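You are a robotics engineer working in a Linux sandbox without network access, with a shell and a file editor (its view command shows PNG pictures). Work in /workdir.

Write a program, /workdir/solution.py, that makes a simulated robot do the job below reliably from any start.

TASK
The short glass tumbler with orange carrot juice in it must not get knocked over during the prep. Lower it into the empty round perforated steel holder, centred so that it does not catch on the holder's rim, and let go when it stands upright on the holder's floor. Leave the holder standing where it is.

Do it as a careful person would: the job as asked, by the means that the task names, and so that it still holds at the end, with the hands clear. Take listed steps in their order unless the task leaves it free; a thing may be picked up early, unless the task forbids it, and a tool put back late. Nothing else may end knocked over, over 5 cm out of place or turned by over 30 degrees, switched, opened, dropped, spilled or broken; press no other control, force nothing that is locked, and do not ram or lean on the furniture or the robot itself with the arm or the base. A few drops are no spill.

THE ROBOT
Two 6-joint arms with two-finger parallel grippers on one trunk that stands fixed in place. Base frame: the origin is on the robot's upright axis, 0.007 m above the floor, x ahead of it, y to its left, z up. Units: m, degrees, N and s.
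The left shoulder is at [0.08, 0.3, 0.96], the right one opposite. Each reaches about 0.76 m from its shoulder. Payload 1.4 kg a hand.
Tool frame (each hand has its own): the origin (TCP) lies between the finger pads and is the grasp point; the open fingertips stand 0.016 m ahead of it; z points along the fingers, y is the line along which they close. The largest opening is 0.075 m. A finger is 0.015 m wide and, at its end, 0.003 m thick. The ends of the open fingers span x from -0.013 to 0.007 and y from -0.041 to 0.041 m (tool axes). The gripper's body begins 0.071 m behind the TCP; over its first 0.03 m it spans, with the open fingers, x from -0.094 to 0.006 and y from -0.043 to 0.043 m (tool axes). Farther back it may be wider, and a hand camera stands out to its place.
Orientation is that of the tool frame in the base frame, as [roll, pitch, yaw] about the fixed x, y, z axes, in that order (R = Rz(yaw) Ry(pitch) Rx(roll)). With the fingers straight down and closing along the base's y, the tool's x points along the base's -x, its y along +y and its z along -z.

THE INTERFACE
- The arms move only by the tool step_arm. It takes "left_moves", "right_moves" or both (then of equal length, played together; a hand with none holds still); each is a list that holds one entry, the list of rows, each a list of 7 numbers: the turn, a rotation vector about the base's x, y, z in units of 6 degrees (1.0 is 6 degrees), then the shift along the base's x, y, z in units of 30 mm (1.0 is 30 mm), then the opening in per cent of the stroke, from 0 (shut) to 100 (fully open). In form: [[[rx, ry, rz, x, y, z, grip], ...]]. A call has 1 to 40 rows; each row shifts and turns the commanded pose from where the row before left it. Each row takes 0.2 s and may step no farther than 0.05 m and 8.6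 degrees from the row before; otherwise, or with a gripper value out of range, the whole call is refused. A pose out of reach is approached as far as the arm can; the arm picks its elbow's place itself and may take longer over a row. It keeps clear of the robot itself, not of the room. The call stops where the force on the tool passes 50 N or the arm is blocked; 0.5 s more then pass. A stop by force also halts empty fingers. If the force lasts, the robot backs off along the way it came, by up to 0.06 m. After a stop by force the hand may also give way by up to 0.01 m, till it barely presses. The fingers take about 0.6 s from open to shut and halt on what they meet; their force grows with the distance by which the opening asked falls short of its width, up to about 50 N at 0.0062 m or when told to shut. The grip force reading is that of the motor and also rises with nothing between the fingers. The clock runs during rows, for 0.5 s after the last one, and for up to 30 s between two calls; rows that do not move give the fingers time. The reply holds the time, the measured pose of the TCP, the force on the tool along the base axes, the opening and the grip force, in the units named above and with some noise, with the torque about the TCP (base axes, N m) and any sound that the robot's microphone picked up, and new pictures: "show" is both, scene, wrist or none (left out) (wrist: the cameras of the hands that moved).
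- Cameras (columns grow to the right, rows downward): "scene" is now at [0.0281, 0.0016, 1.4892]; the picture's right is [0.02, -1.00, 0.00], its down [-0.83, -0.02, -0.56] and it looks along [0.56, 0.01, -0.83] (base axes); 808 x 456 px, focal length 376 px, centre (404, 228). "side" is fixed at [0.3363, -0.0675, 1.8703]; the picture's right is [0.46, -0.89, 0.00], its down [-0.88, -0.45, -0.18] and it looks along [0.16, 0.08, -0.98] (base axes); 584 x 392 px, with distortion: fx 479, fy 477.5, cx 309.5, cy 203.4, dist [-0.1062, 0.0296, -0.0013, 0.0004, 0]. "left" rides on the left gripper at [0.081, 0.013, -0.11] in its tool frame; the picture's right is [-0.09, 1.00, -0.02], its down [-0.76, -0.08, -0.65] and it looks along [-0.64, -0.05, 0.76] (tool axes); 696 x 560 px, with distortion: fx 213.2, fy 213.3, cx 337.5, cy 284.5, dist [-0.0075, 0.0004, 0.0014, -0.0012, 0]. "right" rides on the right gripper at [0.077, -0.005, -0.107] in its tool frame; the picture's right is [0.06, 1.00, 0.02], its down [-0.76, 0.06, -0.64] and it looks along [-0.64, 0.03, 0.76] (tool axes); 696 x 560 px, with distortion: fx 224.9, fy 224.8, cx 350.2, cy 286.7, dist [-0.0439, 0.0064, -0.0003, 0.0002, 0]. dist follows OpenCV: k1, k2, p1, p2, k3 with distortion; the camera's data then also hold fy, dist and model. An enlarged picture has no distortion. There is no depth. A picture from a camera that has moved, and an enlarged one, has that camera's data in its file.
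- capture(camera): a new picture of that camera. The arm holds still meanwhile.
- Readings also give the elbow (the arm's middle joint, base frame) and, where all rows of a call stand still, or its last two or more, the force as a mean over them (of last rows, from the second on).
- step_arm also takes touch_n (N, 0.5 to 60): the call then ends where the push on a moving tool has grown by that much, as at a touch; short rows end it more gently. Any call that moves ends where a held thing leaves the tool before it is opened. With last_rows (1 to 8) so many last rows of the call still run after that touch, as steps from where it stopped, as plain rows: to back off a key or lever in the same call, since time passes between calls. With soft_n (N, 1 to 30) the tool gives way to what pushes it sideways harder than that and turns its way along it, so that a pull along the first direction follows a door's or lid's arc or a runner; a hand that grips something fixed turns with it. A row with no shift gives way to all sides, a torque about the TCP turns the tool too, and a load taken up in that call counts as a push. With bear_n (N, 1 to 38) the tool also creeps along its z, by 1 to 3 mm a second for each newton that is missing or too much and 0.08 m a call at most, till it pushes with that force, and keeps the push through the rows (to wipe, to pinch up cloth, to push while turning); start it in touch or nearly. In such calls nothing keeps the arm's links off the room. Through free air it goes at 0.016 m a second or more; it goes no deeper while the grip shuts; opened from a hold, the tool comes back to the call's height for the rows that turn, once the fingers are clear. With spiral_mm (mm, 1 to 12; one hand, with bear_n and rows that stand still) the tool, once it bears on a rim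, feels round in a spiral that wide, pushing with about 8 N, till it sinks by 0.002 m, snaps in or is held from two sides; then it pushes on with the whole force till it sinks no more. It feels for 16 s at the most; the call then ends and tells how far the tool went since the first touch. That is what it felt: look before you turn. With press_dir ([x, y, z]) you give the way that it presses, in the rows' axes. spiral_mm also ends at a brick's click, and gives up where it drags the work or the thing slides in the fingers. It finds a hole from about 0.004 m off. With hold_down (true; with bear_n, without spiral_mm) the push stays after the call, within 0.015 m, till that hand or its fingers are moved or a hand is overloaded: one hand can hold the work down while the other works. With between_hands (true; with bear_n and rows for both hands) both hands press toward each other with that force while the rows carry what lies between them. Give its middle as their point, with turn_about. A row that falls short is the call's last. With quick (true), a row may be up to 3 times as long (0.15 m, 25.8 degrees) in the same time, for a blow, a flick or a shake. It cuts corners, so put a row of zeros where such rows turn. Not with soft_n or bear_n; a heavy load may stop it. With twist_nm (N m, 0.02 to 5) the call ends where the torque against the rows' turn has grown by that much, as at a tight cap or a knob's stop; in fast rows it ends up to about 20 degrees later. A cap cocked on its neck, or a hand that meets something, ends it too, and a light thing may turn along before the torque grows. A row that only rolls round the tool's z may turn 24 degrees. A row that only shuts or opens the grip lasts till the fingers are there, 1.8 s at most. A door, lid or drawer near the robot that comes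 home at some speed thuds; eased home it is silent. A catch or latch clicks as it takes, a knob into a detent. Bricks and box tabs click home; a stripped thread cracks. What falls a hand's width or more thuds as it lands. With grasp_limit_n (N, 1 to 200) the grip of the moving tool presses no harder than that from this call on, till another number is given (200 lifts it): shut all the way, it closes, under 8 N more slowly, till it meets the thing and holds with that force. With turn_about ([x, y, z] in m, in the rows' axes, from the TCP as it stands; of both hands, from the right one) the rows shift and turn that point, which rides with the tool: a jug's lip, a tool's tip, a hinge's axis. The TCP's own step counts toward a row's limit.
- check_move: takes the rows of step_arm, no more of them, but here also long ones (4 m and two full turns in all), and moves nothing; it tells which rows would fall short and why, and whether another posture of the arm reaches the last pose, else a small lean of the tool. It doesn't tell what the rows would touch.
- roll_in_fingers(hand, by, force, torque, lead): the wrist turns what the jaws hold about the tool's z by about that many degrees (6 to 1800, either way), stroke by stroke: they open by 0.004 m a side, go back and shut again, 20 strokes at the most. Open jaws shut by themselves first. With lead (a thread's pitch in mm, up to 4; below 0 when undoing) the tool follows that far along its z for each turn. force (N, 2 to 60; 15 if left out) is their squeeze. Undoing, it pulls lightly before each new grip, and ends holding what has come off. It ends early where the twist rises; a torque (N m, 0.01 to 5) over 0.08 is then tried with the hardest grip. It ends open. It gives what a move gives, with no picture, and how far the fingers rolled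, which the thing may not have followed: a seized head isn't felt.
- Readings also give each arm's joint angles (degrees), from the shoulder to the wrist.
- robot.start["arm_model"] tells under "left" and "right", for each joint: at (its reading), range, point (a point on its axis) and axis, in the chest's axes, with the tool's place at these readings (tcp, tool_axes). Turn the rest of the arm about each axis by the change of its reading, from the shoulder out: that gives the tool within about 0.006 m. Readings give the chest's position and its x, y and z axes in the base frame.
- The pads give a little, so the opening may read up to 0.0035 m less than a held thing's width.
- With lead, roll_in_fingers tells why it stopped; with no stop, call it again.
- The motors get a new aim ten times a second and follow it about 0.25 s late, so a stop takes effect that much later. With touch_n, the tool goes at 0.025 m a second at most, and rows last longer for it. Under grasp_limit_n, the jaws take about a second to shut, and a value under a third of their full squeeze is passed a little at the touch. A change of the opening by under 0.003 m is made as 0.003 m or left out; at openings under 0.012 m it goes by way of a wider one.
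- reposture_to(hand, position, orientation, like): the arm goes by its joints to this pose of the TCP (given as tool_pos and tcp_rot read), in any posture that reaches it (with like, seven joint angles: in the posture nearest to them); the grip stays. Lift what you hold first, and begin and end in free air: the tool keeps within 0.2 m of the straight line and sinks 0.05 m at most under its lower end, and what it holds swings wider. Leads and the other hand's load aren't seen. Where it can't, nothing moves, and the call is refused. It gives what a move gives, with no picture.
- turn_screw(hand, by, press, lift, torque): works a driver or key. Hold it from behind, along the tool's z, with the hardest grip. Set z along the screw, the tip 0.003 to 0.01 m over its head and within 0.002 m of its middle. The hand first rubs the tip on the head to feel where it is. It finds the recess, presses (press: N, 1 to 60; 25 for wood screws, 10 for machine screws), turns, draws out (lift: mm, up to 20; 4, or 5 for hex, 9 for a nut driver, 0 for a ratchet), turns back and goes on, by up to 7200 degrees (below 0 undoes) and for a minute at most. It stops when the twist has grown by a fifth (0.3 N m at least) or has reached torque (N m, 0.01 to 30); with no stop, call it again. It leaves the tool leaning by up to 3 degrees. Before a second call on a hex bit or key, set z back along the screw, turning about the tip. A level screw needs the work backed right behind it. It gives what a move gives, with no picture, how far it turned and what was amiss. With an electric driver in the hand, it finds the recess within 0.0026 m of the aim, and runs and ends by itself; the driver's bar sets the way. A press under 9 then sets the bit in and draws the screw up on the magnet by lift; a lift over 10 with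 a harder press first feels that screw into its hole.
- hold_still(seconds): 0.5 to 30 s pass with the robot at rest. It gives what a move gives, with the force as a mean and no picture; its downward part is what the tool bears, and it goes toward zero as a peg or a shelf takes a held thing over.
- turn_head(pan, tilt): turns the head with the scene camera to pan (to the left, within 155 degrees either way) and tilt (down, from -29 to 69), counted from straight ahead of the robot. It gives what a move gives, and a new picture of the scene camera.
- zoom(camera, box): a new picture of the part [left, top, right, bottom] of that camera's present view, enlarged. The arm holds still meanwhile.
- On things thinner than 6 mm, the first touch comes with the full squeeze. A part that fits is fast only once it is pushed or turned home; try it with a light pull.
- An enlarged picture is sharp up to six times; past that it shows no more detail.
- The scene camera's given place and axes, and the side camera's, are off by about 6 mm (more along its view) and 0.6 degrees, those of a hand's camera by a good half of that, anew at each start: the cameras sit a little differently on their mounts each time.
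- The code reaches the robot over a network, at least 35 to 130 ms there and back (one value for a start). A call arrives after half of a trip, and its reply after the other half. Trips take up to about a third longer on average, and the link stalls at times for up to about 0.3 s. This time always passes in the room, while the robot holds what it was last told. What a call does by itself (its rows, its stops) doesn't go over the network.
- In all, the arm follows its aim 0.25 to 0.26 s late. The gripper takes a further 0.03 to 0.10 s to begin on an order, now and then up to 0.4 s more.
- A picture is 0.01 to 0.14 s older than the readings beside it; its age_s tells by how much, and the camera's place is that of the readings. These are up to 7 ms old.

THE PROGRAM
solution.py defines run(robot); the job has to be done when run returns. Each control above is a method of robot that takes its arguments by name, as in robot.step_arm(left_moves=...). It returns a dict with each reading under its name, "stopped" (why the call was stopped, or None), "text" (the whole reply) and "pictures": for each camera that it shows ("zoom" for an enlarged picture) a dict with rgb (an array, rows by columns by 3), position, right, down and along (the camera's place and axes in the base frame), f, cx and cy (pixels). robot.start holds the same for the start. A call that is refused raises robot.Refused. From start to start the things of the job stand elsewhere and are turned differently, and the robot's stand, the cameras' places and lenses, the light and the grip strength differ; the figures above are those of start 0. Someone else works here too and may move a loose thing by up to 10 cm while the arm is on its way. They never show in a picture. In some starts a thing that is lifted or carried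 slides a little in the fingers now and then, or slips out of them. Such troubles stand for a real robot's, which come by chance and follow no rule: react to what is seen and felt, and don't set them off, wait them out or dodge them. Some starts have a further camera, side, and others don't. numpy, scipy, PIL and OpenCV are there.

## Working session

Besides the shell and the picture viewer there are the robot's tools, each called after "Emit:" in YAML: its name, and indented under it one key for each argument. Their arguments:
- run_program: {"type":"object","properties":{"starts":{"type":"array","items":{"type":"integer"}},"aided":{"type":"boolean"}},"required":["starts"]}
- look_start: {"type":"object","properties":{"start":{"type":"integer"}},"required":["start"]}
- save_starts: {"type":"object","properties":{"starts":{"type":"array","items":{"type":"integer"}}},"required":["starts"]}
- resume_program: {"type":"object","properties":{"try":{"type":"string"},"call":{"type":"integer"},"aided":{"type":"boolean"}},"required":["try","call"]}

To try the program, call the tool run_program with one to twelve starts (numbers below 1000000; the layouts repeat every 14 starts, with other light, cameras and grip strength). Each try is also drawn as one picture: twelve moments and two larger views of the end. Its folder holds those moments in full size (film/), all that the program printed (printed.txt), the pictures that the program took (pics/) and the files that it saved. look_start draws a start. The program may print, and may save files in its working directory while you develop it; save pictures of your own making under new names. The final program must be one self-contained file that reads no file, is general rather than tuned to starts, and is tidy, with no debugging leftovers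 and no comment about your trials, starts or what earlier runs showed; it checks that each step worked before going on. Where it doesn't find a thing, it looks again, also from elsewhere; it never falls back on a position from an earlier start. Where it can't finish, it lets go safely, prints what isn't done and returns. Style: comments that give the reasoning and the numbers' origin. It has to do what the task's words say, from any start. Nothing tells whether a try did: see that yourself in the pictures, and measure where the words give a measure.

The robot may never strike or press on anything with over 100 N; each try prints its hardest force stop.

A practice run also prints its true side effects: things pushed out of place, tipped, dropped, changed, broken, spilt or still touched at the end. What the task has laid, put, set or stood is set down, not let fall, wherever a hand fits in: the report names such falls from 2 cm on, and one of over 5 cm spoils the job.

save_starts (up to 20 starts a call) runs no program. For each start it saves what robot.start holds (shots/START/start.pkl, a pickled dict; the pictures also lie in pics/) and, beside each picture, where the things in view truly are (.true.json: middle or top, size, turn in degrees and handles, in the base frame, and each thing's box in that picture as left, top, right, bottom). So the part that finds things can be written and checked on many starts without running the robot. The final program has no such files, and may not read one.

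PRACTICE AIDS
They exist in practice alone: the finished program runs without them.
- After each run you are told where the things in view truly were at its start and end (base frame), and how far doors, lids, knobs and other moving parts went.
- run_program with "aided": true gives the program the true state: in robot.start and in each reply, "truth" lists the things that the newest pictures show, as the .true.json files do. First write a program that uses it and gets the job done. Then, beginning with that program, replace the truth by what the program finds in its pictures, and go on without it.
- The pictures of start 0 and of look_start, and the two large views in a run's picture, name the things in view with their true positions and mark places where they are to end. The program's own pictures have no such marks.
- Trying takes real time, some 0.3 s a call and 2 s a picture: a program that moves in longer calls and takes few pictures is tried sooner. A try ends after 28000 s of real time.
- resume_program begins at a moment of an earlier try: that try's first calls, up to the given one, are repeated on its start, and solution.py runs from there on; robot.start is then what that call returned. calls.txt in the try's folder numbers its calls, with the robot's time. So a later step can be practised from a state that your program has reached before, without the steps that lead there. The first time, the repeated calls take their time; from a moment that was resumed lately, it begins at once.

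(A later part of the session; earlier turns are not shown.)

View /workdir/my/p.png

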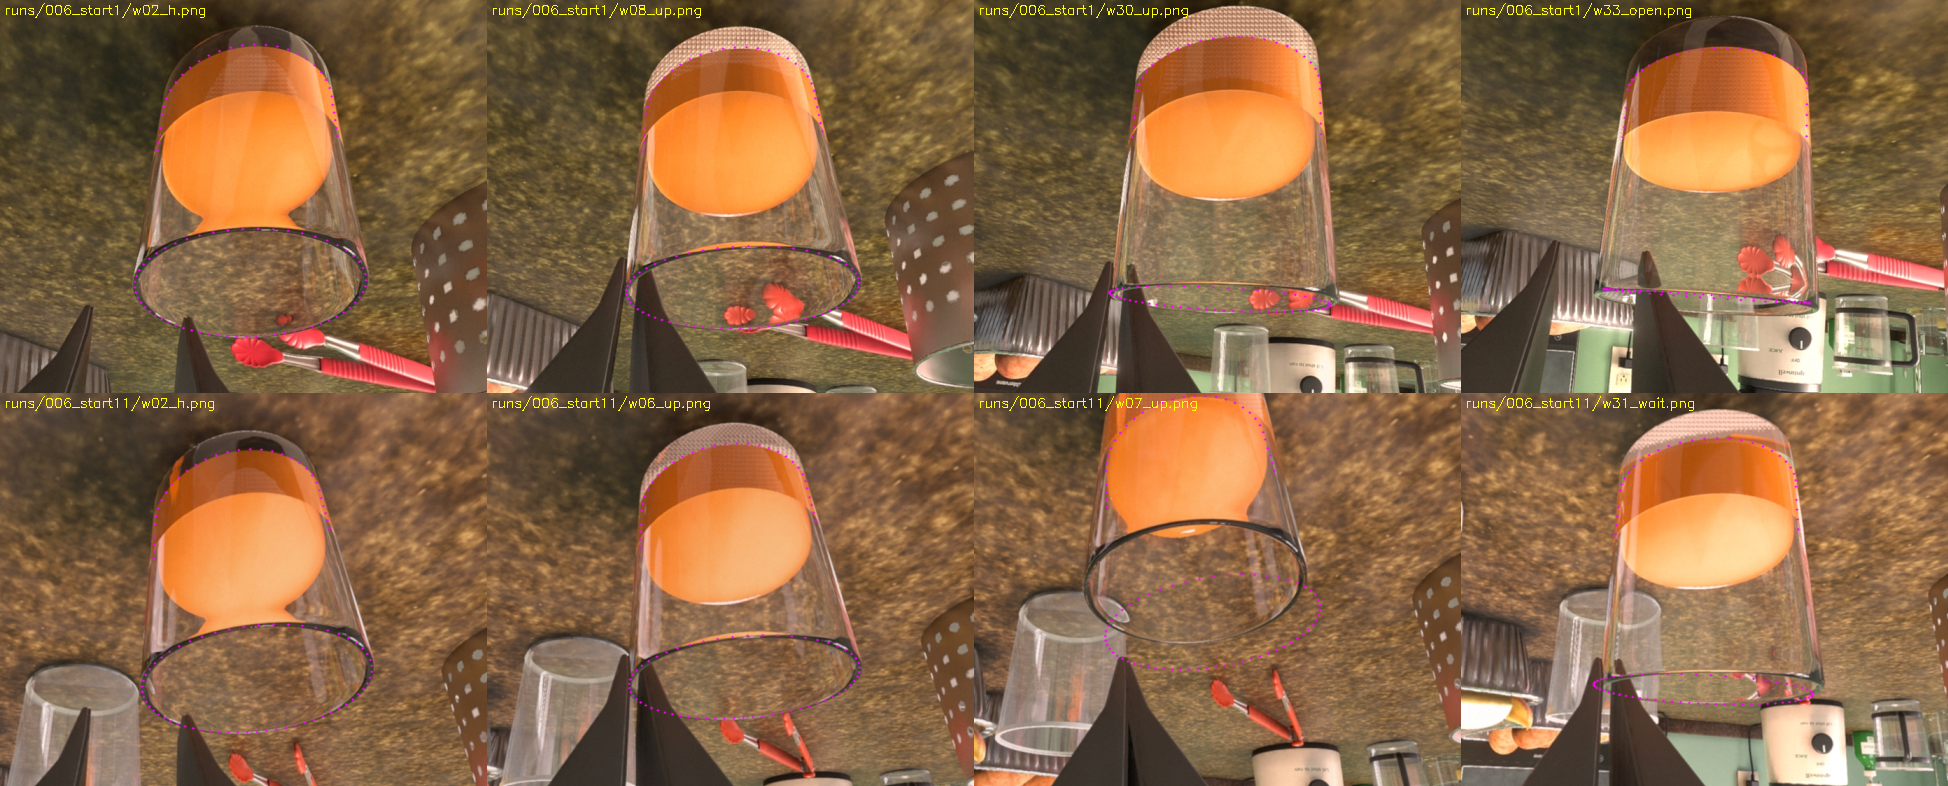

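View /workdir/my/q.png

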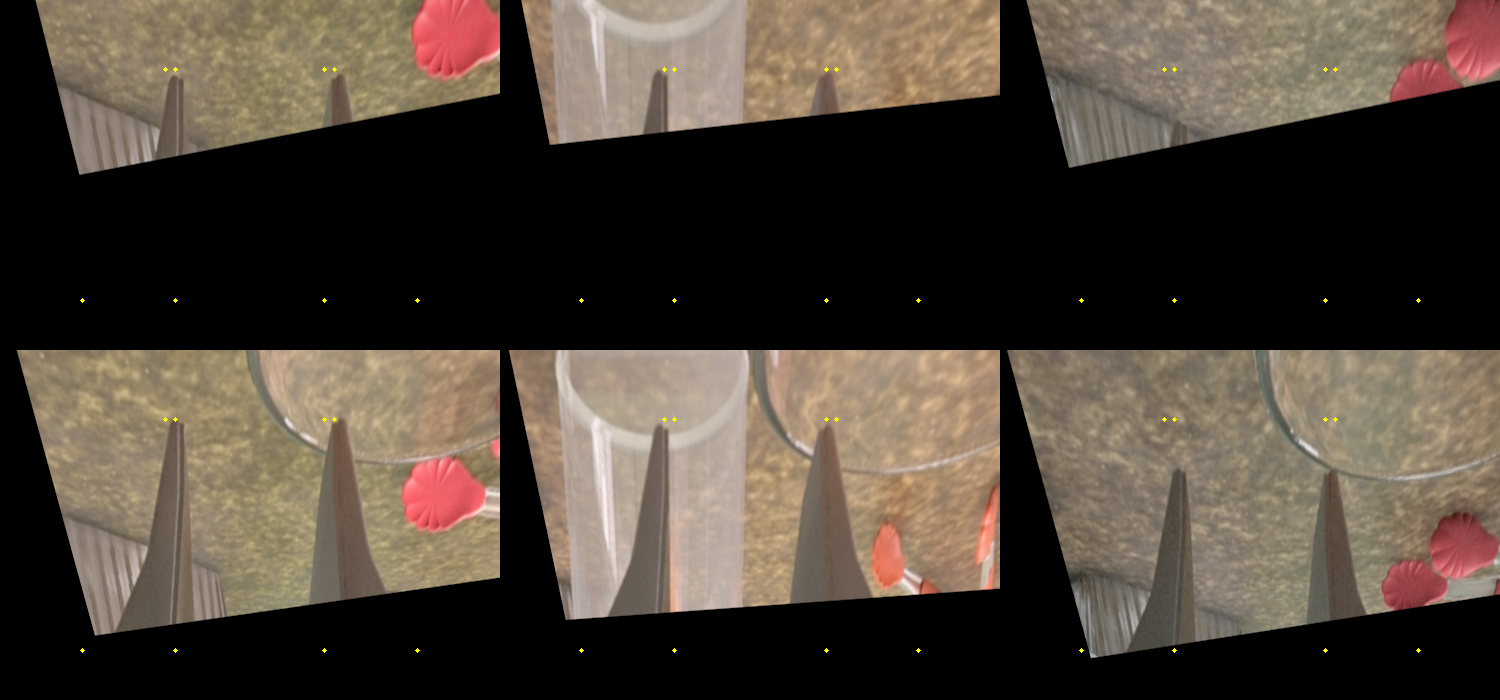

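```bash
cd /workdir && ls dev my runs && cat dev/kin.py dev/base.py dev/v0lib.py
```

```text
dev:
base.py
exp.py
fing.py
kin.py
mont.py
p1.py
p2.py
p3.py
p4.py
p5.py
reach.py
v0.py
v0lib.py

my:
fits.pkl
m0.png
m1.png
p.png
q.png

runs:
002_start1
003_start1
004_start1
005_start0
005_start12
005_start2
005_start3
005_start7
005_start9
006_start1
006_start11
006_start8
import numpy as np
from scipy.spatial.transform import Rotation as Rot
from scipy.optimize import least_squares
class Kin:
    def __init__(s,start,hand):
        m=start['arm_model'][hand]
        s.idx=[i for i,a in enumerate(m['axis']) if np.linalg.norm(a)>0.5]
        s.at=np.array(m['at'])[s.idx]; s.rng=np.array(m['range'])[s.idx]
        c=np.array(start['chest position'])
        s.pt=np.array(m['point'])[s.idx]+c; s.ax=np.array(m['axis'])[s.idx]
        s.ax/=np.linalg.norm(s.ax,axis=1)[:,None]
        s.tcp=np.array(m['tcp'])+c; s.R=Rot.from_matrix(np.array(m['tool_axes']).T).as_matrix()
    def fk(s,q):
        R=np.eye(3);t=np.zeros(3);pts=[]
        for i in range(6):
            Ri=Rot.from_rotvec(s.ax[i]*np.radians(q[i]-s.at[i])).as_matrix()
            pts.append(R@s.pt[i]+t)
            t=t+R@(s.pt[i]-Ri@s.pt[i]);R=R@Ri
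        return R@s.tcp+t,R@s.R,np.array(pts)
    def ik(s,p,R,q0=None):
        def f(q):
            a,b,_=s.fk(q)
            return np.r_[(a-p)*10,Rot.from_matrix(b@R.T).as_rotvec()]
        r=least_squares(f,np.clip(s.at if q0 is None else q0,s.rng[:,0]+.1,s.rng[:,1]-.1),bounds=(s.rng[:,0],s.rng[:,1]))
        return r.x,np.linalg.norm(r.fun)
def toolR(az,tilt):
    a,t=np.radians([az,tilt])
    u=np.array([np.cos(a),np.sin(a),0]);up=np.array([0,0,1.])
    z=u*np.sin(t)-up*np.cos(t);x=-u*np.cos(t)-up*np.sin(t)
    return np.c_[x,np.cross(z,x),z]
import pickle,cv2
def pose(r,hand):
    return np.array(r[hand+'_tool_pos']),Rot.from_euler('xyz',r[hand+'_tcp_rot'],degrees=True).as_matrix()
def rows_to(p0,R0,p1,R1,grip,step=0.03,turn=6.):
    rv=np.degrees(Rot.from_matrix(R1@R0.T).as_rotvec());d=p1-p0
    n=max(1,int(np.ceil(max(np.linalg.norm(d)/step,np.linalg.norm(rv)/turn))))
    return [[*map(float,rv/n/6),*map(float,d/n/0.03),float(grip)]]*n
def savepic(name,pic):
    cv2.imwrite(name+'.png',pic['rgb'][:,:,::-1]);pickle.dump(pic,open(name+'.pkl','wb'))
import numpy as np, cv2, pickle, glob
from scipy import ndimage as ndi
from scipy.spatial.transform import Rotation as Rot
UP=np.array([0,0,1.])
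def unit(v): return v/np.linalg.norm(v,axis=-1,keepdims=True)
def project(c,P):
    v=np.asarray(P)-c['position'];z=np.maximum(v@c['along'],1e-3);x=v@c['right']/z;y=v@c['down']/z
    if 'dist' in c:
        r2=np.minimum(x*x+y*y,4);k=1+c['dist'][0]*r2+c['dist'][1]*r2*r2;x=x*k;y=y*k
    return np.stack([c['f']*x+c['cx']-.5,c.get('fy',c['f'])*y+c['cy']-.5],-1)
def axes(c,o,a):
    n=c['position']-o;n=unit(n-a*(n@a));return n,np.cross(a,n)
def arc(c,o,a,R,d,half,N):
    n,s=axes(c,o,a);t=np.radians((np.arange(N)+.5)/N*2*half-half)[:,None]
    rad=n*np.cos(t)+s*np.sin(t);P=o-a*d+R*rad
    m=unit(np.cross(P-c['position'],np.cross(a,rad)))
    return P,m
def side(c,o,a,R0,d0,R1,d1,sg,N):
    n,s=axes(c,o,a);k=((np.arange(N)+.5)/N)[:,None];R=R0+(R1-R0)*k
    cs=R/((c['position']-o)@n);rad=n*cs+sg*s*np.sqrt(1-np.minimum(cs*cs,.99))
    return o-a*(d0+(d1-d0)*k)+R*rad,rad
def strip(c,img,P,m,offs):
    uv=project(c,P[:,None]+m[:,None]*offs[None,:,None]).astype(np.float32)
    return cv2.remap(img,uv[...,0],uv[...,1],cv2.INTER_LINEAR,borderMode=cv2.BORDER_REPLICATE),(uv[...,0]>1)&(uv[...,1]>1)&(uv[...,0]<img.shape[1]-2)&(uv[...,1]<img.shape[0]-2)
def truth(p,name):
    t={t['name']:t for t in p['truth']}.get({'glass':'tumbler','holder':'steel cutlery holder'}[name])
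    return None if t is None else np.array(t['centre'])+UP*(t['size'][2]/2-0.001)
STEP=0.0002
def response(S,kind):
    S=S.reshape(-1,4,*S.shape[1:]).mean(1)
    L=np.log(S+12)
    if kind in('grim','hrim'):
        F=np.stack([L.mean(2),2*(L[...,0]-L[...,1]),1.2*(L[...,0]-L[...,2])],-1)
        G=np.linalg.norm(ndi.gaussian_filter1d(F,1.5,axis=1,order=1),axis=2)
        G=G/(G+0.03)
        w=5
        r=np.sqrt(np.roll(G,w,1)*np.roll(G,-w,1))
        X=L[...,0] if kind=='grim' else 4*(L[...,0]-L[...,1])
        X=ndi.gaussian_filter1d(X,3,axis=1)
        v=np.minimum(np.roll(X,10,1),np.roll(X,-10,1))-X
        v=np.clip(v+0.03,0,None);v=v/(v+.15)
        r=(r+v)/2
    elif kind=='juice':
        X=(S[...,0]-0.6*S[...,1]-.4*S[...,2])
        g=np.clip(-ndi.gaussian_filter1d(X,3,axis=1,order=1),0,None);r=g/(g+3)
    elif kind=='edge':
        F=np.stack([L.mean(2),2*(L[...,0]-L[...,1]),1.2*(L[...,0]-L[...,2])],-1)
        G=np.linalg.norm(ndi.gaussian_filter1d(F,2,axis=1,order=1),axis=2);r=.7*G/(G+0.03)
    return r[:,12:-12]
def contours(c,name,o,a):
    if name=='glass':
        return [(*arc(c,o,a,0.0385,0,180,240),'grim'),(*arc(c,o,a,0.0345,0.079,80,96),'juice'),(*side(c,o,a,.035,.06,.0345,.076,1,16),'juice'),(*side(c,o,a,.035,.06,.0345,.076,-1,16),'juice')]
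    return [(*arc(c,o,a,0.054,0,180,320),'hrim'),(*side(c,o,a,.0545,.005,.0545,.1,1,64),'edge'),(*side(c,o,a,.0545,.005,.0545,.1,-1,64),'edge')]
def fit(c,name,o,a,wins=(0.016,0.008,0.003,0.0015),st=0.08):
    img=c['rgb'].astype(np.float32);rng=np.random.default_rng(0)
    for W in wins:
        K=int(W/STEP);offs=np.arange(-K-12,K+13)*STEP
        Rs=[];J=[];n,s=axes(c,o,a)
        for P,m,kind in contours(c,name,o,a):
            S,ok=strip(c,img,P,m,offs);r=response(S,kind)
            ok=ok.reshape(-1,4,ok.shape[1]).all(1)[:,12:-12]
            Rs.append(np.where(ok,r,0.25))
            w=np.cross(P-o,m);J.append(np.c_[m,w@n,w@s].reshape(-1,4,5).mean(1))
        Rs=np.vstack(Rs);J=np.vstack(J);N=len(J)
        sig=np.array([W,W,W,min(st,W/0.08),min(st,W/0.08)])*.6
        Js=J*sig/STEP
        def score(D,Rb):
            return Rb[np.arange(N),np.clip(np.rint(D@Js.T).astype(int)+K,0,2*K)].mean(1)-0.002*(D*D).sum(1)
        D=rng.normal(size=(6000,5))*.8;D[0]=0;spread=.8
        for it in range(9):
            Rb=ndi.gaussian_filter1d(ndi.maximum_filter1d(Rs,1+2*int(K*spread*.06),axis=1),max(.7,K*spread*.06),axis=1);Rb[:,[0,-1]]=0.2
            sc=score(D,Rb);best=D[np.argsort(-sc)[:max(5,80>>it)]];spread*=.6
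            D=np.vstack([best,best[rng.integers(len(best),size=2000)]+rng.normal(size=(2000,5))*spread*.35])
        d=best[:5].mean(0)*sig
        o=o+d[:3];a=Rot.from_rotvec(d[3]*n+d[4]*s).apply(a)
    return o,a,sc.max()
def draw(c,name,o,a):
    im=c['rgb'][:,:,::-1].copy()
    for P,m,k in contours(c,name,o,a):
        for u,v in project(c,P[::4]): cv2.circle(im,(int(u*16),int(v*16)),18,(255,0,255),-1,cv2.LINE_AA,4)
    return im
```

```bash
cd /workdir && cat dev/exp.py dev/p5.py dev/fing.py dev/p4.py
```

```text
np.set_printoptions(suppress=True,precision=1,linewidth=200)
dirv=lambda a:np.array([np.cos(np.radians(a)),np.sin(np.radians(a)),0])
class X:
    def __init__(s,robot,hand):
        s.robot=robot;s.r=robot.start;s.hand=hand;s.kin=Kin(s.r,hand);s.cp,s.cR=pose(s.r,hand);s.g=100;s.E=np.eye(3);s.n=0
        c=s.r['pictures'][hand];s.cam={k:v for k,v in c.items()};s.cam0=pose(s.r,hand);s.B=s.kin.pt[0]*[1,1,0];s.t={}
        s.upd(s.r)
    def upd(s,r): s.t.update({t['name']:t for t in r.get('truth',[])})
    def go(s,p,R,g=None,step=0.03,extra=0,**k):
        g=s.g if g is None else g;s.g=g
        s.r=s.robot.step_arm(**{s.hand+'_moves':[rows_to(s.cp,s.cR,np.array(p),R,g,step)+[[0,0,0,0,0,0,g]]*extra]},**k);s.cp,s.cR=np.array(p),R;s.upd(s.r)
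        if s.r['stopped'] or 'reach' in s.r['text']: print('!!',s.r['stopped'],[(k,v) for k,v in s.r.items() if 'reach' in k]);s.cp,s.cR=pose(s.r,s.hand)
    def settle(s,p,R,step=0.01,n=3):
        for i in range(n):
            a,b=pose(s.r,s.hand)
            if i and np.linalg.norm(p-a)<0.0012: break
            g=1 if i==0 else .7
            s.go(s.cp+(p-a)*g,Rot.from_rotvec(g*Rot.from_matrix(R@b.T).as_rotvec()).as_matrix()@s.cR,step=step)
    def ready(s,P):
        p,R=s.cp,s.cR
        if p[2]<1.0: s.go([p[0]-0.02,p[1],1.01],R)
        v=p-s.B;az0=np.degrees(np.arctan2(v[1],v[0]))
        s.go(s.B+0.27*dirv(az0)+1.13*UP,toolR(az0,40))
        v=P-s.B;az=np.degrees(np.arctan2(v[1],v[0]))
        s.go(s.B+0.29*dirv(az)+1.13*UP,toolR(az,40),40)
    def view(s,P,half=0.075):
        p,R=pose(s.r,s.hand);M=R@s.cam0[1].T;c=dict(s.cam)
        c['position']=p+M@(c['position']-s.cam0[0])
        for k in('right','down','along'): c[k]=M@c[k]
        uv=project(c,P+half*np.array([c['right'],-c['right'],c['down'],-c['down']]))
        lo=np.clip(uv.min(0),0,[696,560]);hi=np.clip(uv.max(0),0,[696,560])
        z=s.robot.zoom(camera=s.hand,box=[int(v) for v in(*lo,*hi)]);s.upd(z)
        c=z['pictures']['zoom'];c['truth']=z['truth'];c['r']={k:v for k,v in s.r.items() if k!='pictures'};return c
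    def see(s,tag,o,a,name='glass',wins=(0.016,0.008,0.003,0.0015)):
        c=s.view(o-0.04*a);o,a,sc=fit(c,name,o,a,wins);s.n+=1
        nm='w%02d_%s'%(s.n,tag);c['fit']=(name,o,a);pickle.dump(c,open(nm+'.pkl','wb'));cv2.imwrite(nm+'.png',draw(c,name,o,a))
        p,R=pose(s.r,s.hand);tip=p+R@[0.006,0,0.016];at=R.T@a;fw=unit(np.cross(R[:,1],a));t=s.t['tumbler']
        print(nm,'sc %.2f depth %.1f lat %.1f fwd %.1f pitch %.1f roll %.1f'%(sc,(o-tip)@a*1e3,(p-o)@np.cross(a,fw)*1e3,(tip-o)@fw*1e3,np.degrees(np.arctan2(-at[0],-at[2])),np.degrees(np.arcsin(at[1]))),
          'w',s.r[s.hand+'_grip_width'],s.r[s.hand+'_finger_force'],'err',(p-s.cp)*1e3,'z',p[2],'F',s.r[s.hand+'_contact_force'],t['centre'],t['tilt'],t['yaw'])
        return o,a
    def pinch(s,tilt,depth,side,lim=200,fwd=0.0):
        t=s.t['tumbler'];o=np.array(t['centre'])+0.045*UP;a=s.E.T@UP
        v=o-s.B;az=np.degrees(np.arctan2(v[1],v[0])+side*np.arcsin(0.038/np.linalg.norm(v[:2])));R=toolR(az,tilt)
        tgt=lambda o,h:o+side*0.038*R[:,1]+h*UP-R@[0.006,0,0.016]+fwd*dirv(az)
        for h in(0.035,0.012,-depth,-depth):
            s.settle(tgt(o,h),s.E.T@R,0.015)
            p,_=pose(s.r,s.hand)
            oa,a=s.see('h',p+s.E.T@(o-p),s.E.T@UP)
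            s.E=Rot.align_vectors([UP],[a])[0].as_matrix();o=p+s.E@(oa-p)
        s.go(s.cp,s.cR,0,extra=3,grasp_limit_n=lim)
        return s.see('shut',oa,a)
    def carry(s,tag,o,a,d,step=0.004,extra=0):
        p0,R0=pose(s.r,s.hand);s.go(s.cp+d,s.cR,step=step,extra=extra);p,R=pose(s.r,s.hand);M=R@R0.T
        return s.see(tag,p+M@(o-p0),M@a)
def run(robot):
    x=X(robot,'right');x.ready(np.array(x.t['tumbler']['centre']))
    for tilt,depth,lim in((32,0.011,200),(32,0.018,200),(45,0.012,200)):
        print('---',tilt,depth,lim)
        o,a=x.pinch(tilt,depth,-1,lim);c0=x.cp.copy()
        for k in range(3): o,a=x.carry('up',o,a,0.014*UP)
        o,a=x.carry('wait',o,a,0*UP,extra=35)
        o,a=x.carry('down',o,a,c0-x.cp)
        x.go(x.cp,x.cR,40,extra=2);x.see('open',o,a)
        x.go(x.cp+0.04*UP,x.cR,step=0.01)
import sys;sys.path.insert(0,'dev')
from v0lib import *
out=[]
fs=[(f,'right') for f in sorted(glob.glob('runs/006*/w0[12]_h.pkl'))]
for f,h in fs:
    c=pickle.load(open(f,'rb'));r=c['r'];p=np.array(r[h+'_tool_pos']);R=Rot.from_euler('xyz',r[h+'_tcp_rot'],degrees=True).as_matrix()
    y,z=np.meshgrid(np.arange(-0.05,0.05,0.0002),np.arange(0.03,-0.04,-0.0002))
    P=p+np.stack([0*y+0.006,y,z],-1)@R.T;uv=project(c,P).astype(np.float32)
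    im=cv2.remap(c['rgb'][:,:,::-1],uv[...,0],uv[...,1],cv2.INTER_LINEAR)
    im=(255*(im/255)**.6).astype(np.uint8)
    w=r[h+'_grip_width']/2
    for sg in(1,-1):
        pts=np.array([[sg*w,-0.03],[sg*w,0.016],[sg*(w+.002),0.016],[sg*(w+.002+.36*.046),-0.03]])
        for a in pts: cv2.circle(im,(int((a[0]+.05)/.0002),int((0.03-a[1])/.0002)),2,(0,255,255),-1)
    out.append(im);print(f,R.T@(c['position']-p))
cv2.imwrite('my/q.png',np.vstack([np.hstack(out[0::2]),np.hstack(out[1::2])]))
def proj(c,P):
    v=np.array(P)-c['position'];x=v@c['right']/(v@c['along']);y=v@c['down']/(v@c['along'])
    if 'dist' in c:
        r2=x*x+y*y;k=1+c['dist'][0]*r2+c['dist'][1]*r2*r2;x*=k;y*=k
    return c['f']*x+c['cx'],c['f']*y+c['cy']
def run(robot):
    r=robot.start
    t={t['name']:t for t in r['truth']};T=np.array(t['tumbler']['centre']);H=np.array(t['steel cutlery holder']['centre']);z0=t['tumbler']['foot_top_z'][0]
    up=np.array([0,0,1.])
    cmd={h:pose(r,h) for h in('left','right')}
    def go(hand,p,R,g,step=0.03):
        nonlocal r
        r=robot.step_arm(**{hand+'_moves':[rows_to(*cmd[hand],np.array(p),R,g,step)]});cmd[hand]=(np.array(p),R)
        if r['stopped'] or 'reach' in r['text']: print(r['text']);cmd[hand]=pose(r,hand)
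    def keep(name,z,cam):
        nonlocal T,H
        p=z['pictures'][cam];p['truth']=z['truth'];p['r']={k:v for k,v in r.items() if k!='pictures'};savepic(name,p)
        t={t['name']:t for t in z['truth']}
        if 'tumbler' in t: T=np.array(t['tumbler']['centre'])
        if 'steel cutlery holder' in t: H=np.array(t['steel cutlery holder']['centre'])
        return p
    def zoom(name,cam,c,P,hw,hh):
        u,v=proj(c,P);h,w=c['rgb'].shape[:2]
        u=np.clip(u,hw,w-hw);v=np.clip(v,hh,h-hh)
        keep(name,robot.zoom(camera=cam,box=[int(u-hw),int(v-hh),int(u+hw),int(v+hh)]),'zoom')
    r=robot.turn_head(pan=0,tilt=48);sc=keep('s',r,'scene')
    zoom('sT','scene',sc,T,80,45);zoom('sH','scene',sc,H,90,51);zoom('sW','scene',sc,[0.55,0.03,0.95],240,135)
    for hand in('right','left'):
        kin=Kin(robot.start,hand);B=kin.pt[0]*[1,1,0]
        p,R=cmd[hand]
        if p[2]<1.0: go(hand,[p[0]-0.02,p[1],1.01],R,100)
        v=p-B;az0=np.degrees(np.arctan2(v[1],v[0]));dirv=lambda a:np.array([np.cos(np.radians(a)),np.sin(np.radians(a)),0])
        go(hand,B+0.27*dirv(az0)+1.15*up,toolR(az0,45),100)
        P=T if hand=='right' else H;side=-1 if hand=='right' else 1
        v=P[:2]-B[:2];az=np.degrees(np.arctan2(v[1],v[0])+side*np.arcsin(0.038/np.linalg.norm(v)))
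        go(hand,B+0.29*dirv(az)+1.15*up,toolR(az,45),50)
        for i,(back,h) in enumerate(((0.05,0.19),(0.01,0.135)) if hand=='right' else((0.07,0.24),(0,0.21),(0,0.15))):
            P=T if hand=='right' else H
            Q=np.r_[P[:2],z0+h]+side*0.038*toolR(az,0)[:,1]-back*dirv(az)
            for tilt in range(25,90,3):
                q,e=kin.ik(Q,toolR(az,tilt))
                if e<1e-3 and q[2]>38 and q[3]<84: break
            go(hand,Q,toolR(az,tilt),50 if hand=='right' else 4)
            c=keep(f'{hand}{i}',robot.capture(camera=hand),hand)
            zoom(f'{hand}{i}z',hand,c,T if hand=='right' else H+0.03*up,160,129)
        go(hand,B+0.29*dirv(az)+1.15*up,toolR(az,45),50)
        go(hand,B+0.27*dirv(az0)+1.15*up,toolR(az0,45),100)
```

```bash
cd /workdir && python dev/mont.py my/m0.png 3 0.62 runs/005_start{0,2,3,7,9,12}/s.png && ls runs/005_start0 runs/006_start1 && cat dev/mont.py dev/reach.py && python -c "
import pickle
s=pickle.load(open('shots/0/start.pkl','rb'))
print(s['arm_model']['left'])
print({k:v for k,v in s['pictures']['left'].items() if k!='rgb'})
print([k for k in s])
"
```

```text
runs/005_start0:
calls.txt
film
film.png
left0.pkl
left0.png
left0z.pkl
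left0z.png
left0z_fit.png
left1.pkl
left1.png
left1z.pkl
left1z.png
left1z_fit.png
left2.pkl
left2.png
left2z.pkl
left2z.png
left2z_fit.png
pics
printed.txt
right0.pkl
right0.png
right0z.pkl
right0z.png
right0z_fit.png
right1.pkl
right1.png
right1z.pkl
right1z.png
right1z_fit.png
s.pkl
s.png
sH.pkl
sH.png
sH_fit.png
sT.pkl
sT.png
sT_fit.png
sW.pkl
sW.png
solution.py

runs/006_start1:
calls.txt
film
film.png
pics
printed.txt
solution.py
w01_h.pkl
w01_h.png
w02_h.pkl
w02_h.png
w03_h.pkl
w03_h.png
w04_h.pkl
w04_h.png
w05_shut.pkl
w05_shut.png
w06_up.pkl
w06_up.png
w07_up.pkl
w07_up.png
w08_up.pkl
w08_up.png
w09_wait.pkl
w09_wait.png
w10_down.pkl
w10_down.png
w11_open.pkl
w11_open.png
w12_h.pkl
w12_h.png
w13_h.pkl
w13_h.png
w14_h.pkl
w14_h.png
w15_h.pkl
w15_h.png
w16_shut.pkl
w16_shut.png
w17_up.pkl
w17_up.png
w18_up.pkl
w18_up.png
w19_up.pkl
w19_up.png
w20_wait.pkl
w20_wait.png
w21_down.pkl
w21_down.png
w22_open.pkl
w22_open.png
w23_h.pkl
w23_h.png
w24_h.pkl
w24_h.png
w25_h.pkl
w25_h.png
w26_h.pkl
w26_h.png
w27_shut.pkl
w27_shut.png
w28_up.pkl
w28_up.png
w29_up.pkl
w29_up.png
w30_up.pkl
w30_up.png
w31_wait.pkl
w31_wait.png
w32_down.pkl
w32_down.png
w33_open.pkl
w33_open.png
import sys,cv2,numpy as np
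# usage: mont.py out cols scale files...
out,cols,sc=sys.argv[1],int(sys.argv[2]),float(sys.argv[3]);fs=sys.argv[4:]
ims=[]
for f in fs:
    i=cv2.imread(f)
    if i is None: continue
    i=cv2.resize(i,None,fx=sc,fy=sc,interpolation=cv2.INTER_AREA)
    cv2.putText(i,'/'.join(f.split('/')[-3:])[-40:],(4,14),0,0.45,(0,255,255),1);ims.append(i)
h=max(i.shape[0] for i in ims);w=max(i.shape[1] for i in ims)
ims=[cv2.copyMakeBorder(i,0,h-i.shape[0],0,w-i.shape[1],0) for i in ims]
while len(ims)%cols: ims.append(ims[0]*0)
cv2.imwrite(out,np.vstack([np.hstack(ims[i:i+cols]) for i in range(0,len(ims),cols)]))
import sys;sys.path.insert(0,'dev')
from kin import *
import pickle,json,glob
for s in range(14):
    d=pickle.load(open(f'shots/{s}/start.pkl','rb'))
    th={}
    for f in glob.glob(f'shots/{s}/pics/*.true.json'):
        for t in json.load(open(f))['things']: th[t['name']]=t
    T=np.array(th['tumbler']['centre']);H=np.array(th['steel cutlery holder']['centre']);z0=th['tumbler']['foot_top_z'][0]
    out=[]
    for hand in('left','right'):
        k=Kin(d,hand)
        res=[]
        for P,h in((T,0.085),(T,0.11),(H,0.205),(H,0.088)):
            v=P[:2]-k.pt[0][:2];az=np.degrees(np.arctan2(v[1],v[0]))
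            best=None
            lo,hi=0,100
            if k.ik(np.r_[P[:2],z0+h],toolR(az,hi))[1]<1e-3:
                for _ in range(7):
                    m=(lo+hi)/2
                    if k.ik(np.r_[P[:2],z0+h],toolR(az,m))[1]<1e-3: hi=m
                    else: lo=m
                best=round(hi)
            res.append(best)
        out.append((hand,res))
    print(s,T[:2],H[:2],out,np.round(d['left_tool_pos'],2),np.round(d['right_tool_pos'],2),np.round(d['right_tcp_rot']))
{'at': [-0.26, 7.62, 0.0, 117.79, 54.97, 89.73, -0.32], 'range': [[-148.0, 173.0], [-88.0, 118.0], [0.0, 0.0], [2.0, 175.0], [-88.0, 88.0], [2.0, 178.0], [-118.0, 118.0]], 'point': [[0.06, 0.3, -0.0409], [0.08, 0.3001, 0.0], [0.08, 0.3001, 0.0], [0.115, 0.3002, 0.2617], [0.3494, 0.3013, 0.1686], [0.3884, 0.3015, 0.0944], [0.3487, 0.3012, 0.0593]], 'axis': [[0.0, 0.0, -1.0], [-0.0046, 1.0, 0.0], [0.0, 0.0, 0.0], [-0.0046, 1.0, 0.0], [-0.0046, 1.0, 0.0], [1.0, 0.0046, -0.0066], [0.0065, 0.0048, 1.0]], 'slides': [False, False, False, False, False, False, False], 'tcp': [0.3039, 0.3006, -0.0714], 'tool_axes': [[-1.0, 0.0009, 0.0065], [0.0009, 1.0, -0.0048], [-0.0065, -0.0048, -1.0]]}
{'position': array([0.2235, 0.3149, 0.9983]), 'right': array([0.0957, 0.9954, 0.0124]), 'down': array([ 0.7617, -0.0812,  0.6428]), 'along': array([ 0.6407, -0.052 , -0.766 ]), 'f': 213.2, 'cx': 337.5, 'cy': 284.5, 'fy': 213.3, 'dist': array([-0.0075,  0.0004,  0.0014, -0.0012,  0.    ]), 'model': 'radial', 'age_s': 0.037}
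['stopped', 'text', 't', 'left_tool_pos', 'left_tcp_rot', 'left_contact_force', 'left_moment', 'left_grip_width', 'left_finger_force', 'left_joint angles', 'left_elbow', 'right_tool_pos', 'right_tcp_rot', 'right_contact_force', 'right_moment', 'right_grip_width', 'right_finger_force', 'right_joint angles', 'right_elbow', 'chest position', 'chest axes', 'head pan, tilt', 'pictures', 'arm_model']
```

View /workdir/my/m0.png

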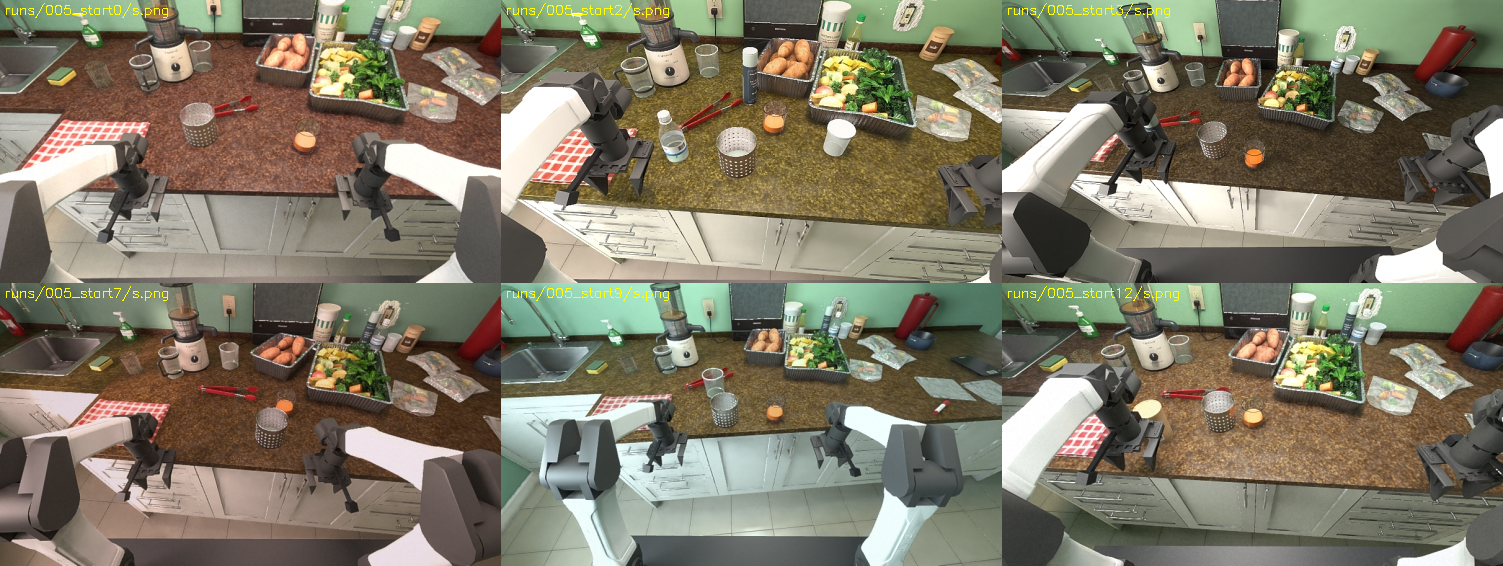

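```bash
cd /workdir && python dev/mont.py my/m0.png 4 0.55 runs/006_start1/w0{1,4}_h.png runs/006_start1/w08_up.png runs/006_start1/w30_up.png runs/005_start{3,9}/left{1,2}z_fit.png runs/006_start8/w0{1,4}_h.png runs/006_start8/w08_up.png runs/006_start8/w30_up.png; head -c 5000 runs/006_start1/printed.txt
```

```text
--- 32 0.011 200
w01_h sc 0.63 depth -38.2 lat -32.9 fwd 2.1 pitch 34.0 roll 0.9 w 0.0298 0.0 err [-0.8  1.2  3.9] z 1.045 F [0.8, 0.4, 1.1] [0.477, -0.093, 0.948] 0 -172.0
w02_h sc 0.61 depth -11.6 lat -37.7 fwd -0.9 pitch 32.1 roll 0.0 w 0.0298 0.0 err [-2.6  2.1  4.3] z 1.0184 F [5.4, 2.4, 2.7] [0.477, -0.093, 0.948] 0 -172.0
w03_h sc 0.58 depth 14.3 lat -39.1 fwd 0.3 pitch 31.7 roll -0.0 w 0.0298 0.0 err [-0.6  1.4 -4. ] z 0.9924 F [0.3, 0.5, -1.2] [0.477, -0.093, 0.948] 0 -172.0
w04_h sc 0.59 depth 12.6 lat -38.7 fwd -0.0 pitch 31.8 roll -0.1 w 0.0298 0.0 err [-0.2  0.8 -9.2] z 0.9939 F [-0.1, 0.6, -1.0] [0.477, -0.093, 0.948] 0 -172.0
w05_shut sc 0.55 depth 11.8 lat -38.1 fwd -1.2 pitch 31.7 roll -0.2 w 0.0046 50.8 err [-0.5  1.  -8.2] z 0.9949 F [-0.7, 0.9, -0.6] [0.478, -0.093, 0.948] 0 -174.0
w06_up sc 0.51 depth 11.7 lat -38.2 fwd -1.0 pitch 31.1 roll 1.8 w 0.0046 50.6 err [-10.7  -3.5 -17.9] z 0.9992 F [-5.4, -2.7, -6.6] [0.467, -0.1, 0.95] 3 -174.0
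w07_up sc 0.51 depth 12.0 lat -38.4 fwd -0.8 pitch 30.9 roll 2.3 w 0.0046 51.2 err [-12.4  -5.8 -20.8] z 1.0103 F [-7.2, -2.7, -10.0] [0.464, -0.103, 0.96] 5 -174.0
w08_up sc 0.52 depth 11.4 lat -38.4 fwd -1.6 pitch 31.1 roll 2.3 w 0.0046 50.9 err [-11.6  -5.8 -21.3] z 1.0238 F [-7.4, -2.8, -10.7] [0.465, -0.104, 0.973] 5 -174.0
w09_wait sc 0.52 depth 11.5 lat -38.6 fwd -1.7 pitch 31.2 roll 2.7 w 0.0046 50.9 err [-11.5  -5.9 -21.3] z 1.0238 F [-5.2, -2.3, -8.4] [0.466, -0.104, 0.973] 5 -174.0
w10_down sc 0.54 depth 11.6 lat -38.4 fwd -1.8 pitch 31.2 roll 1.6 w 0.0045 51.4 err [-3.  -0.5 -5.6] z 0.9975 F [5.5, 2.1, 1.4] [0.476, -0.096, 0.949] 2 -174.0
w11_open sc 0.60 depth 9.6 lat -35.9 fwd -1.3 pitch 31.4 roll -0.3 w 0.0294 0.1 err [-3.5  0.5 -5.9] z 0.9972 F [0.6, -0.9, 0.9] [0.476, -0.096, 0.948] 0 -174.0
--- 32 0.018 200
w12_h sc 0.63 depth -37.7 lat -36.3 fwd 0.8 pitch 31.4 roll 0.5 w 0.0294 0.2 err [-1.6 -1.7  3. ] z 1.0447 F [-5.3, -3.3, -3.1] [0.476, -0.096, 0.948] 0 -174.0
w13_h sc 0.60 depth -10.9 lat -37.0 fwd -0.3 pitch 32.4 roll -0.3 w 0.0294 0.0 err [-0.3 -0.1 -3.9] z 1.0176 F [5.9, 1.8, 2.3] [0.476, -0.096, 0.948] 0 -174.0
w14_h sc 0.57 depth 17.9 lat -36.1 fwd -0.1 pitch 32.2 roll -0.1 w 0.0294 0.0 err [-0.2  0.8 -3.9] z 0.9887 F [7.3, 2.6, 3.6] [0.476, -0.096, 0.948] 0 -174.0
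w15_h sc 0.57 depth 17.0 lat -37.9 fwd -0.5 pitch 32.1 roll -0.1 w 0.0294 0.1 err [-1.7  0.6 -3.8] z 0.9892 F [-1.2, 0.5, -1.7] [0.476, -0.096, 0.948] 0 -174.0
w16_shut sc 0.53 depth 17.0 lat -38.1 fwd -0.6 pitch 32.2 roll 0.0 w 0.005 50.8 err [-1.8  0.8 -3.7] z 0.9893 F [-2.0, -1.2, 0.7] [0.476, -0.096, 0.948] 0 -174.0
w17_up sc 0.51 depth 17.5 lat -38.5 fwd -0.3 pitch 31.7 roll 1.9 w 0.005 51.0 err [-10.1  -2.4 -13.9] z 0.9931 F [-9.7, -4.6, -8.3] [0.466, -0.101, 0.95] 4 -173.0
w18_up sc 0.50 depth 17.3 lat -38.2 fwd -0.7 pitch 32.0 roll 2.4 w 0.005 50.5 err [-12.4  -4.7 -20.6] z 1.0004 F [-6.2, -2.0, -9.9] [0.463, -0.105, 0.956] 5 -173.0
!! stopped in row 4 (right hand): the held thing left the tool; the commanded pose is now the measured one []
w19_up sc 0.30 depth 19.0 lat -21.3 fwd 12.7 pitch 38.0 roll 4.6 w 0.0 39.1 err [0. 0. 0.] z 1.0243 F [0.9, -0.9, -0.1] [0.466, -0.115, 0.948] 0 -118.0
w20_wait sc 0.32 depth 5.1 lat -31.5 fwd 5.3 pitch 35.1 roll 4.4 w 0.0 39.3 err [0.  0.1 0. ] z 1.0243 F [0.3, -0.5, 1.0] [0.466, -0.115, 0.948] 0 -118.0
w21_down sc 0.59 depth 6.0 lat -25.0 fwd 16.0 pitch 31.7 roll -0.4 w 0.0 38.7 err [5.3 1.6 7.2] z 1.0002 F [5.2, 1.6, 4.9] [0.472, -0.114, 0.948] 0 -117.0
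w22_open sc 0.60 depth 6.6 lat -9.9 fwd 11.0 pitch 31.3 roll -0.3 w 0.0301 0.0 err [4.3 2.6 7.1] z 1.0001 F [0.7, 0.8, 1.4] [0.481, -0.125, 0.948] 0 -124.0
--- 45 0.012 200
w23_h sc 0.60 depth -35.3 lat -34.3 fwd -0.5 pitch 44.3 roll 0.4 w 0.0301 0.0 err [ 1.4  2.  -6.2] z 1.0395 F [0.7, 0.4, -1.1] [0.481, -0.125, 0.948] 0 -124.0
w24_h sc 0.55 depth -14.6 lat -38.7 fwd -0.8 pitch 45.6 roll 0.1 w 0.0301 0.0 err [0.7 1.2 0.3] z 1.0179 F [2.8, 0.5, 1.8] [0.481, -0.125, 0.948] 0 -124.0
w25_h sc 0.51 depth 10.6 lat -39.8 fwd -0.2 pitch 45.2 roll -0.0 w 0.0301 0.1 err [0.8 1.  6.1] z 0.9923 F [1.0, 0.7, 3.4] [0.481, -0.125, 0.948] 0 -124.0
w26_h sc 0.50 depth 11.4 lat -39.5 fwd 0.1 pitch 45.2 roll 0.1 w 0.0301 0.1 err [1.  0.1 6.2] z 0.9911 F [0.6, 0.3, 2.1] [0.481, -0.125, 0.948] 0 -124.0
w27_shut sc 0.49 depth 12.5 lat -38.9 fwd 1.4 pitch 45.0 roll 0.3 w 0.0046 50.5 err [ 1.3 -0.2  5.8] z 0.9907 F [-0.2, -0.6, 0.9] [0.481, -0.127, 0.948] 0 -122.0
w28_up sc 0.48 depth 12.1 lat -38.4 fwd 1.4 pitch 44.6 roll 1.2 w 0.0046 50.8 err [-4.  -1.7 -5.7] z 0.9932 F [-5.3, -2.0, -3.9] [0.474, -0.13, 0.949] 2 -122.0
w29_up sc 0.44 depth 11.5 lat -36.5 fwd -1.0 pitch 46.9 roll 0.4 w 0.0046 50.7 err [-10.7  -4.  -17. ] z 0.9959 F [-8.5, -3.3, -7.9] [0.466, -0.133, 0.95] 4 -122.0
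w30_up sc 0.46 depth 11.8 lat -37.1 fwd -0.3 pitch 46.3 roll 1.4 w 0.0046 51.2 err [-17.   -7.1 -27.6] z 0.9993 F [-6.0, -2.7, -8.0] [0.458, -0.138, 0.952] 7 -122.0
w31_wait sc 0.46 depth 11.6 lat -37.6 fwd -0.
```

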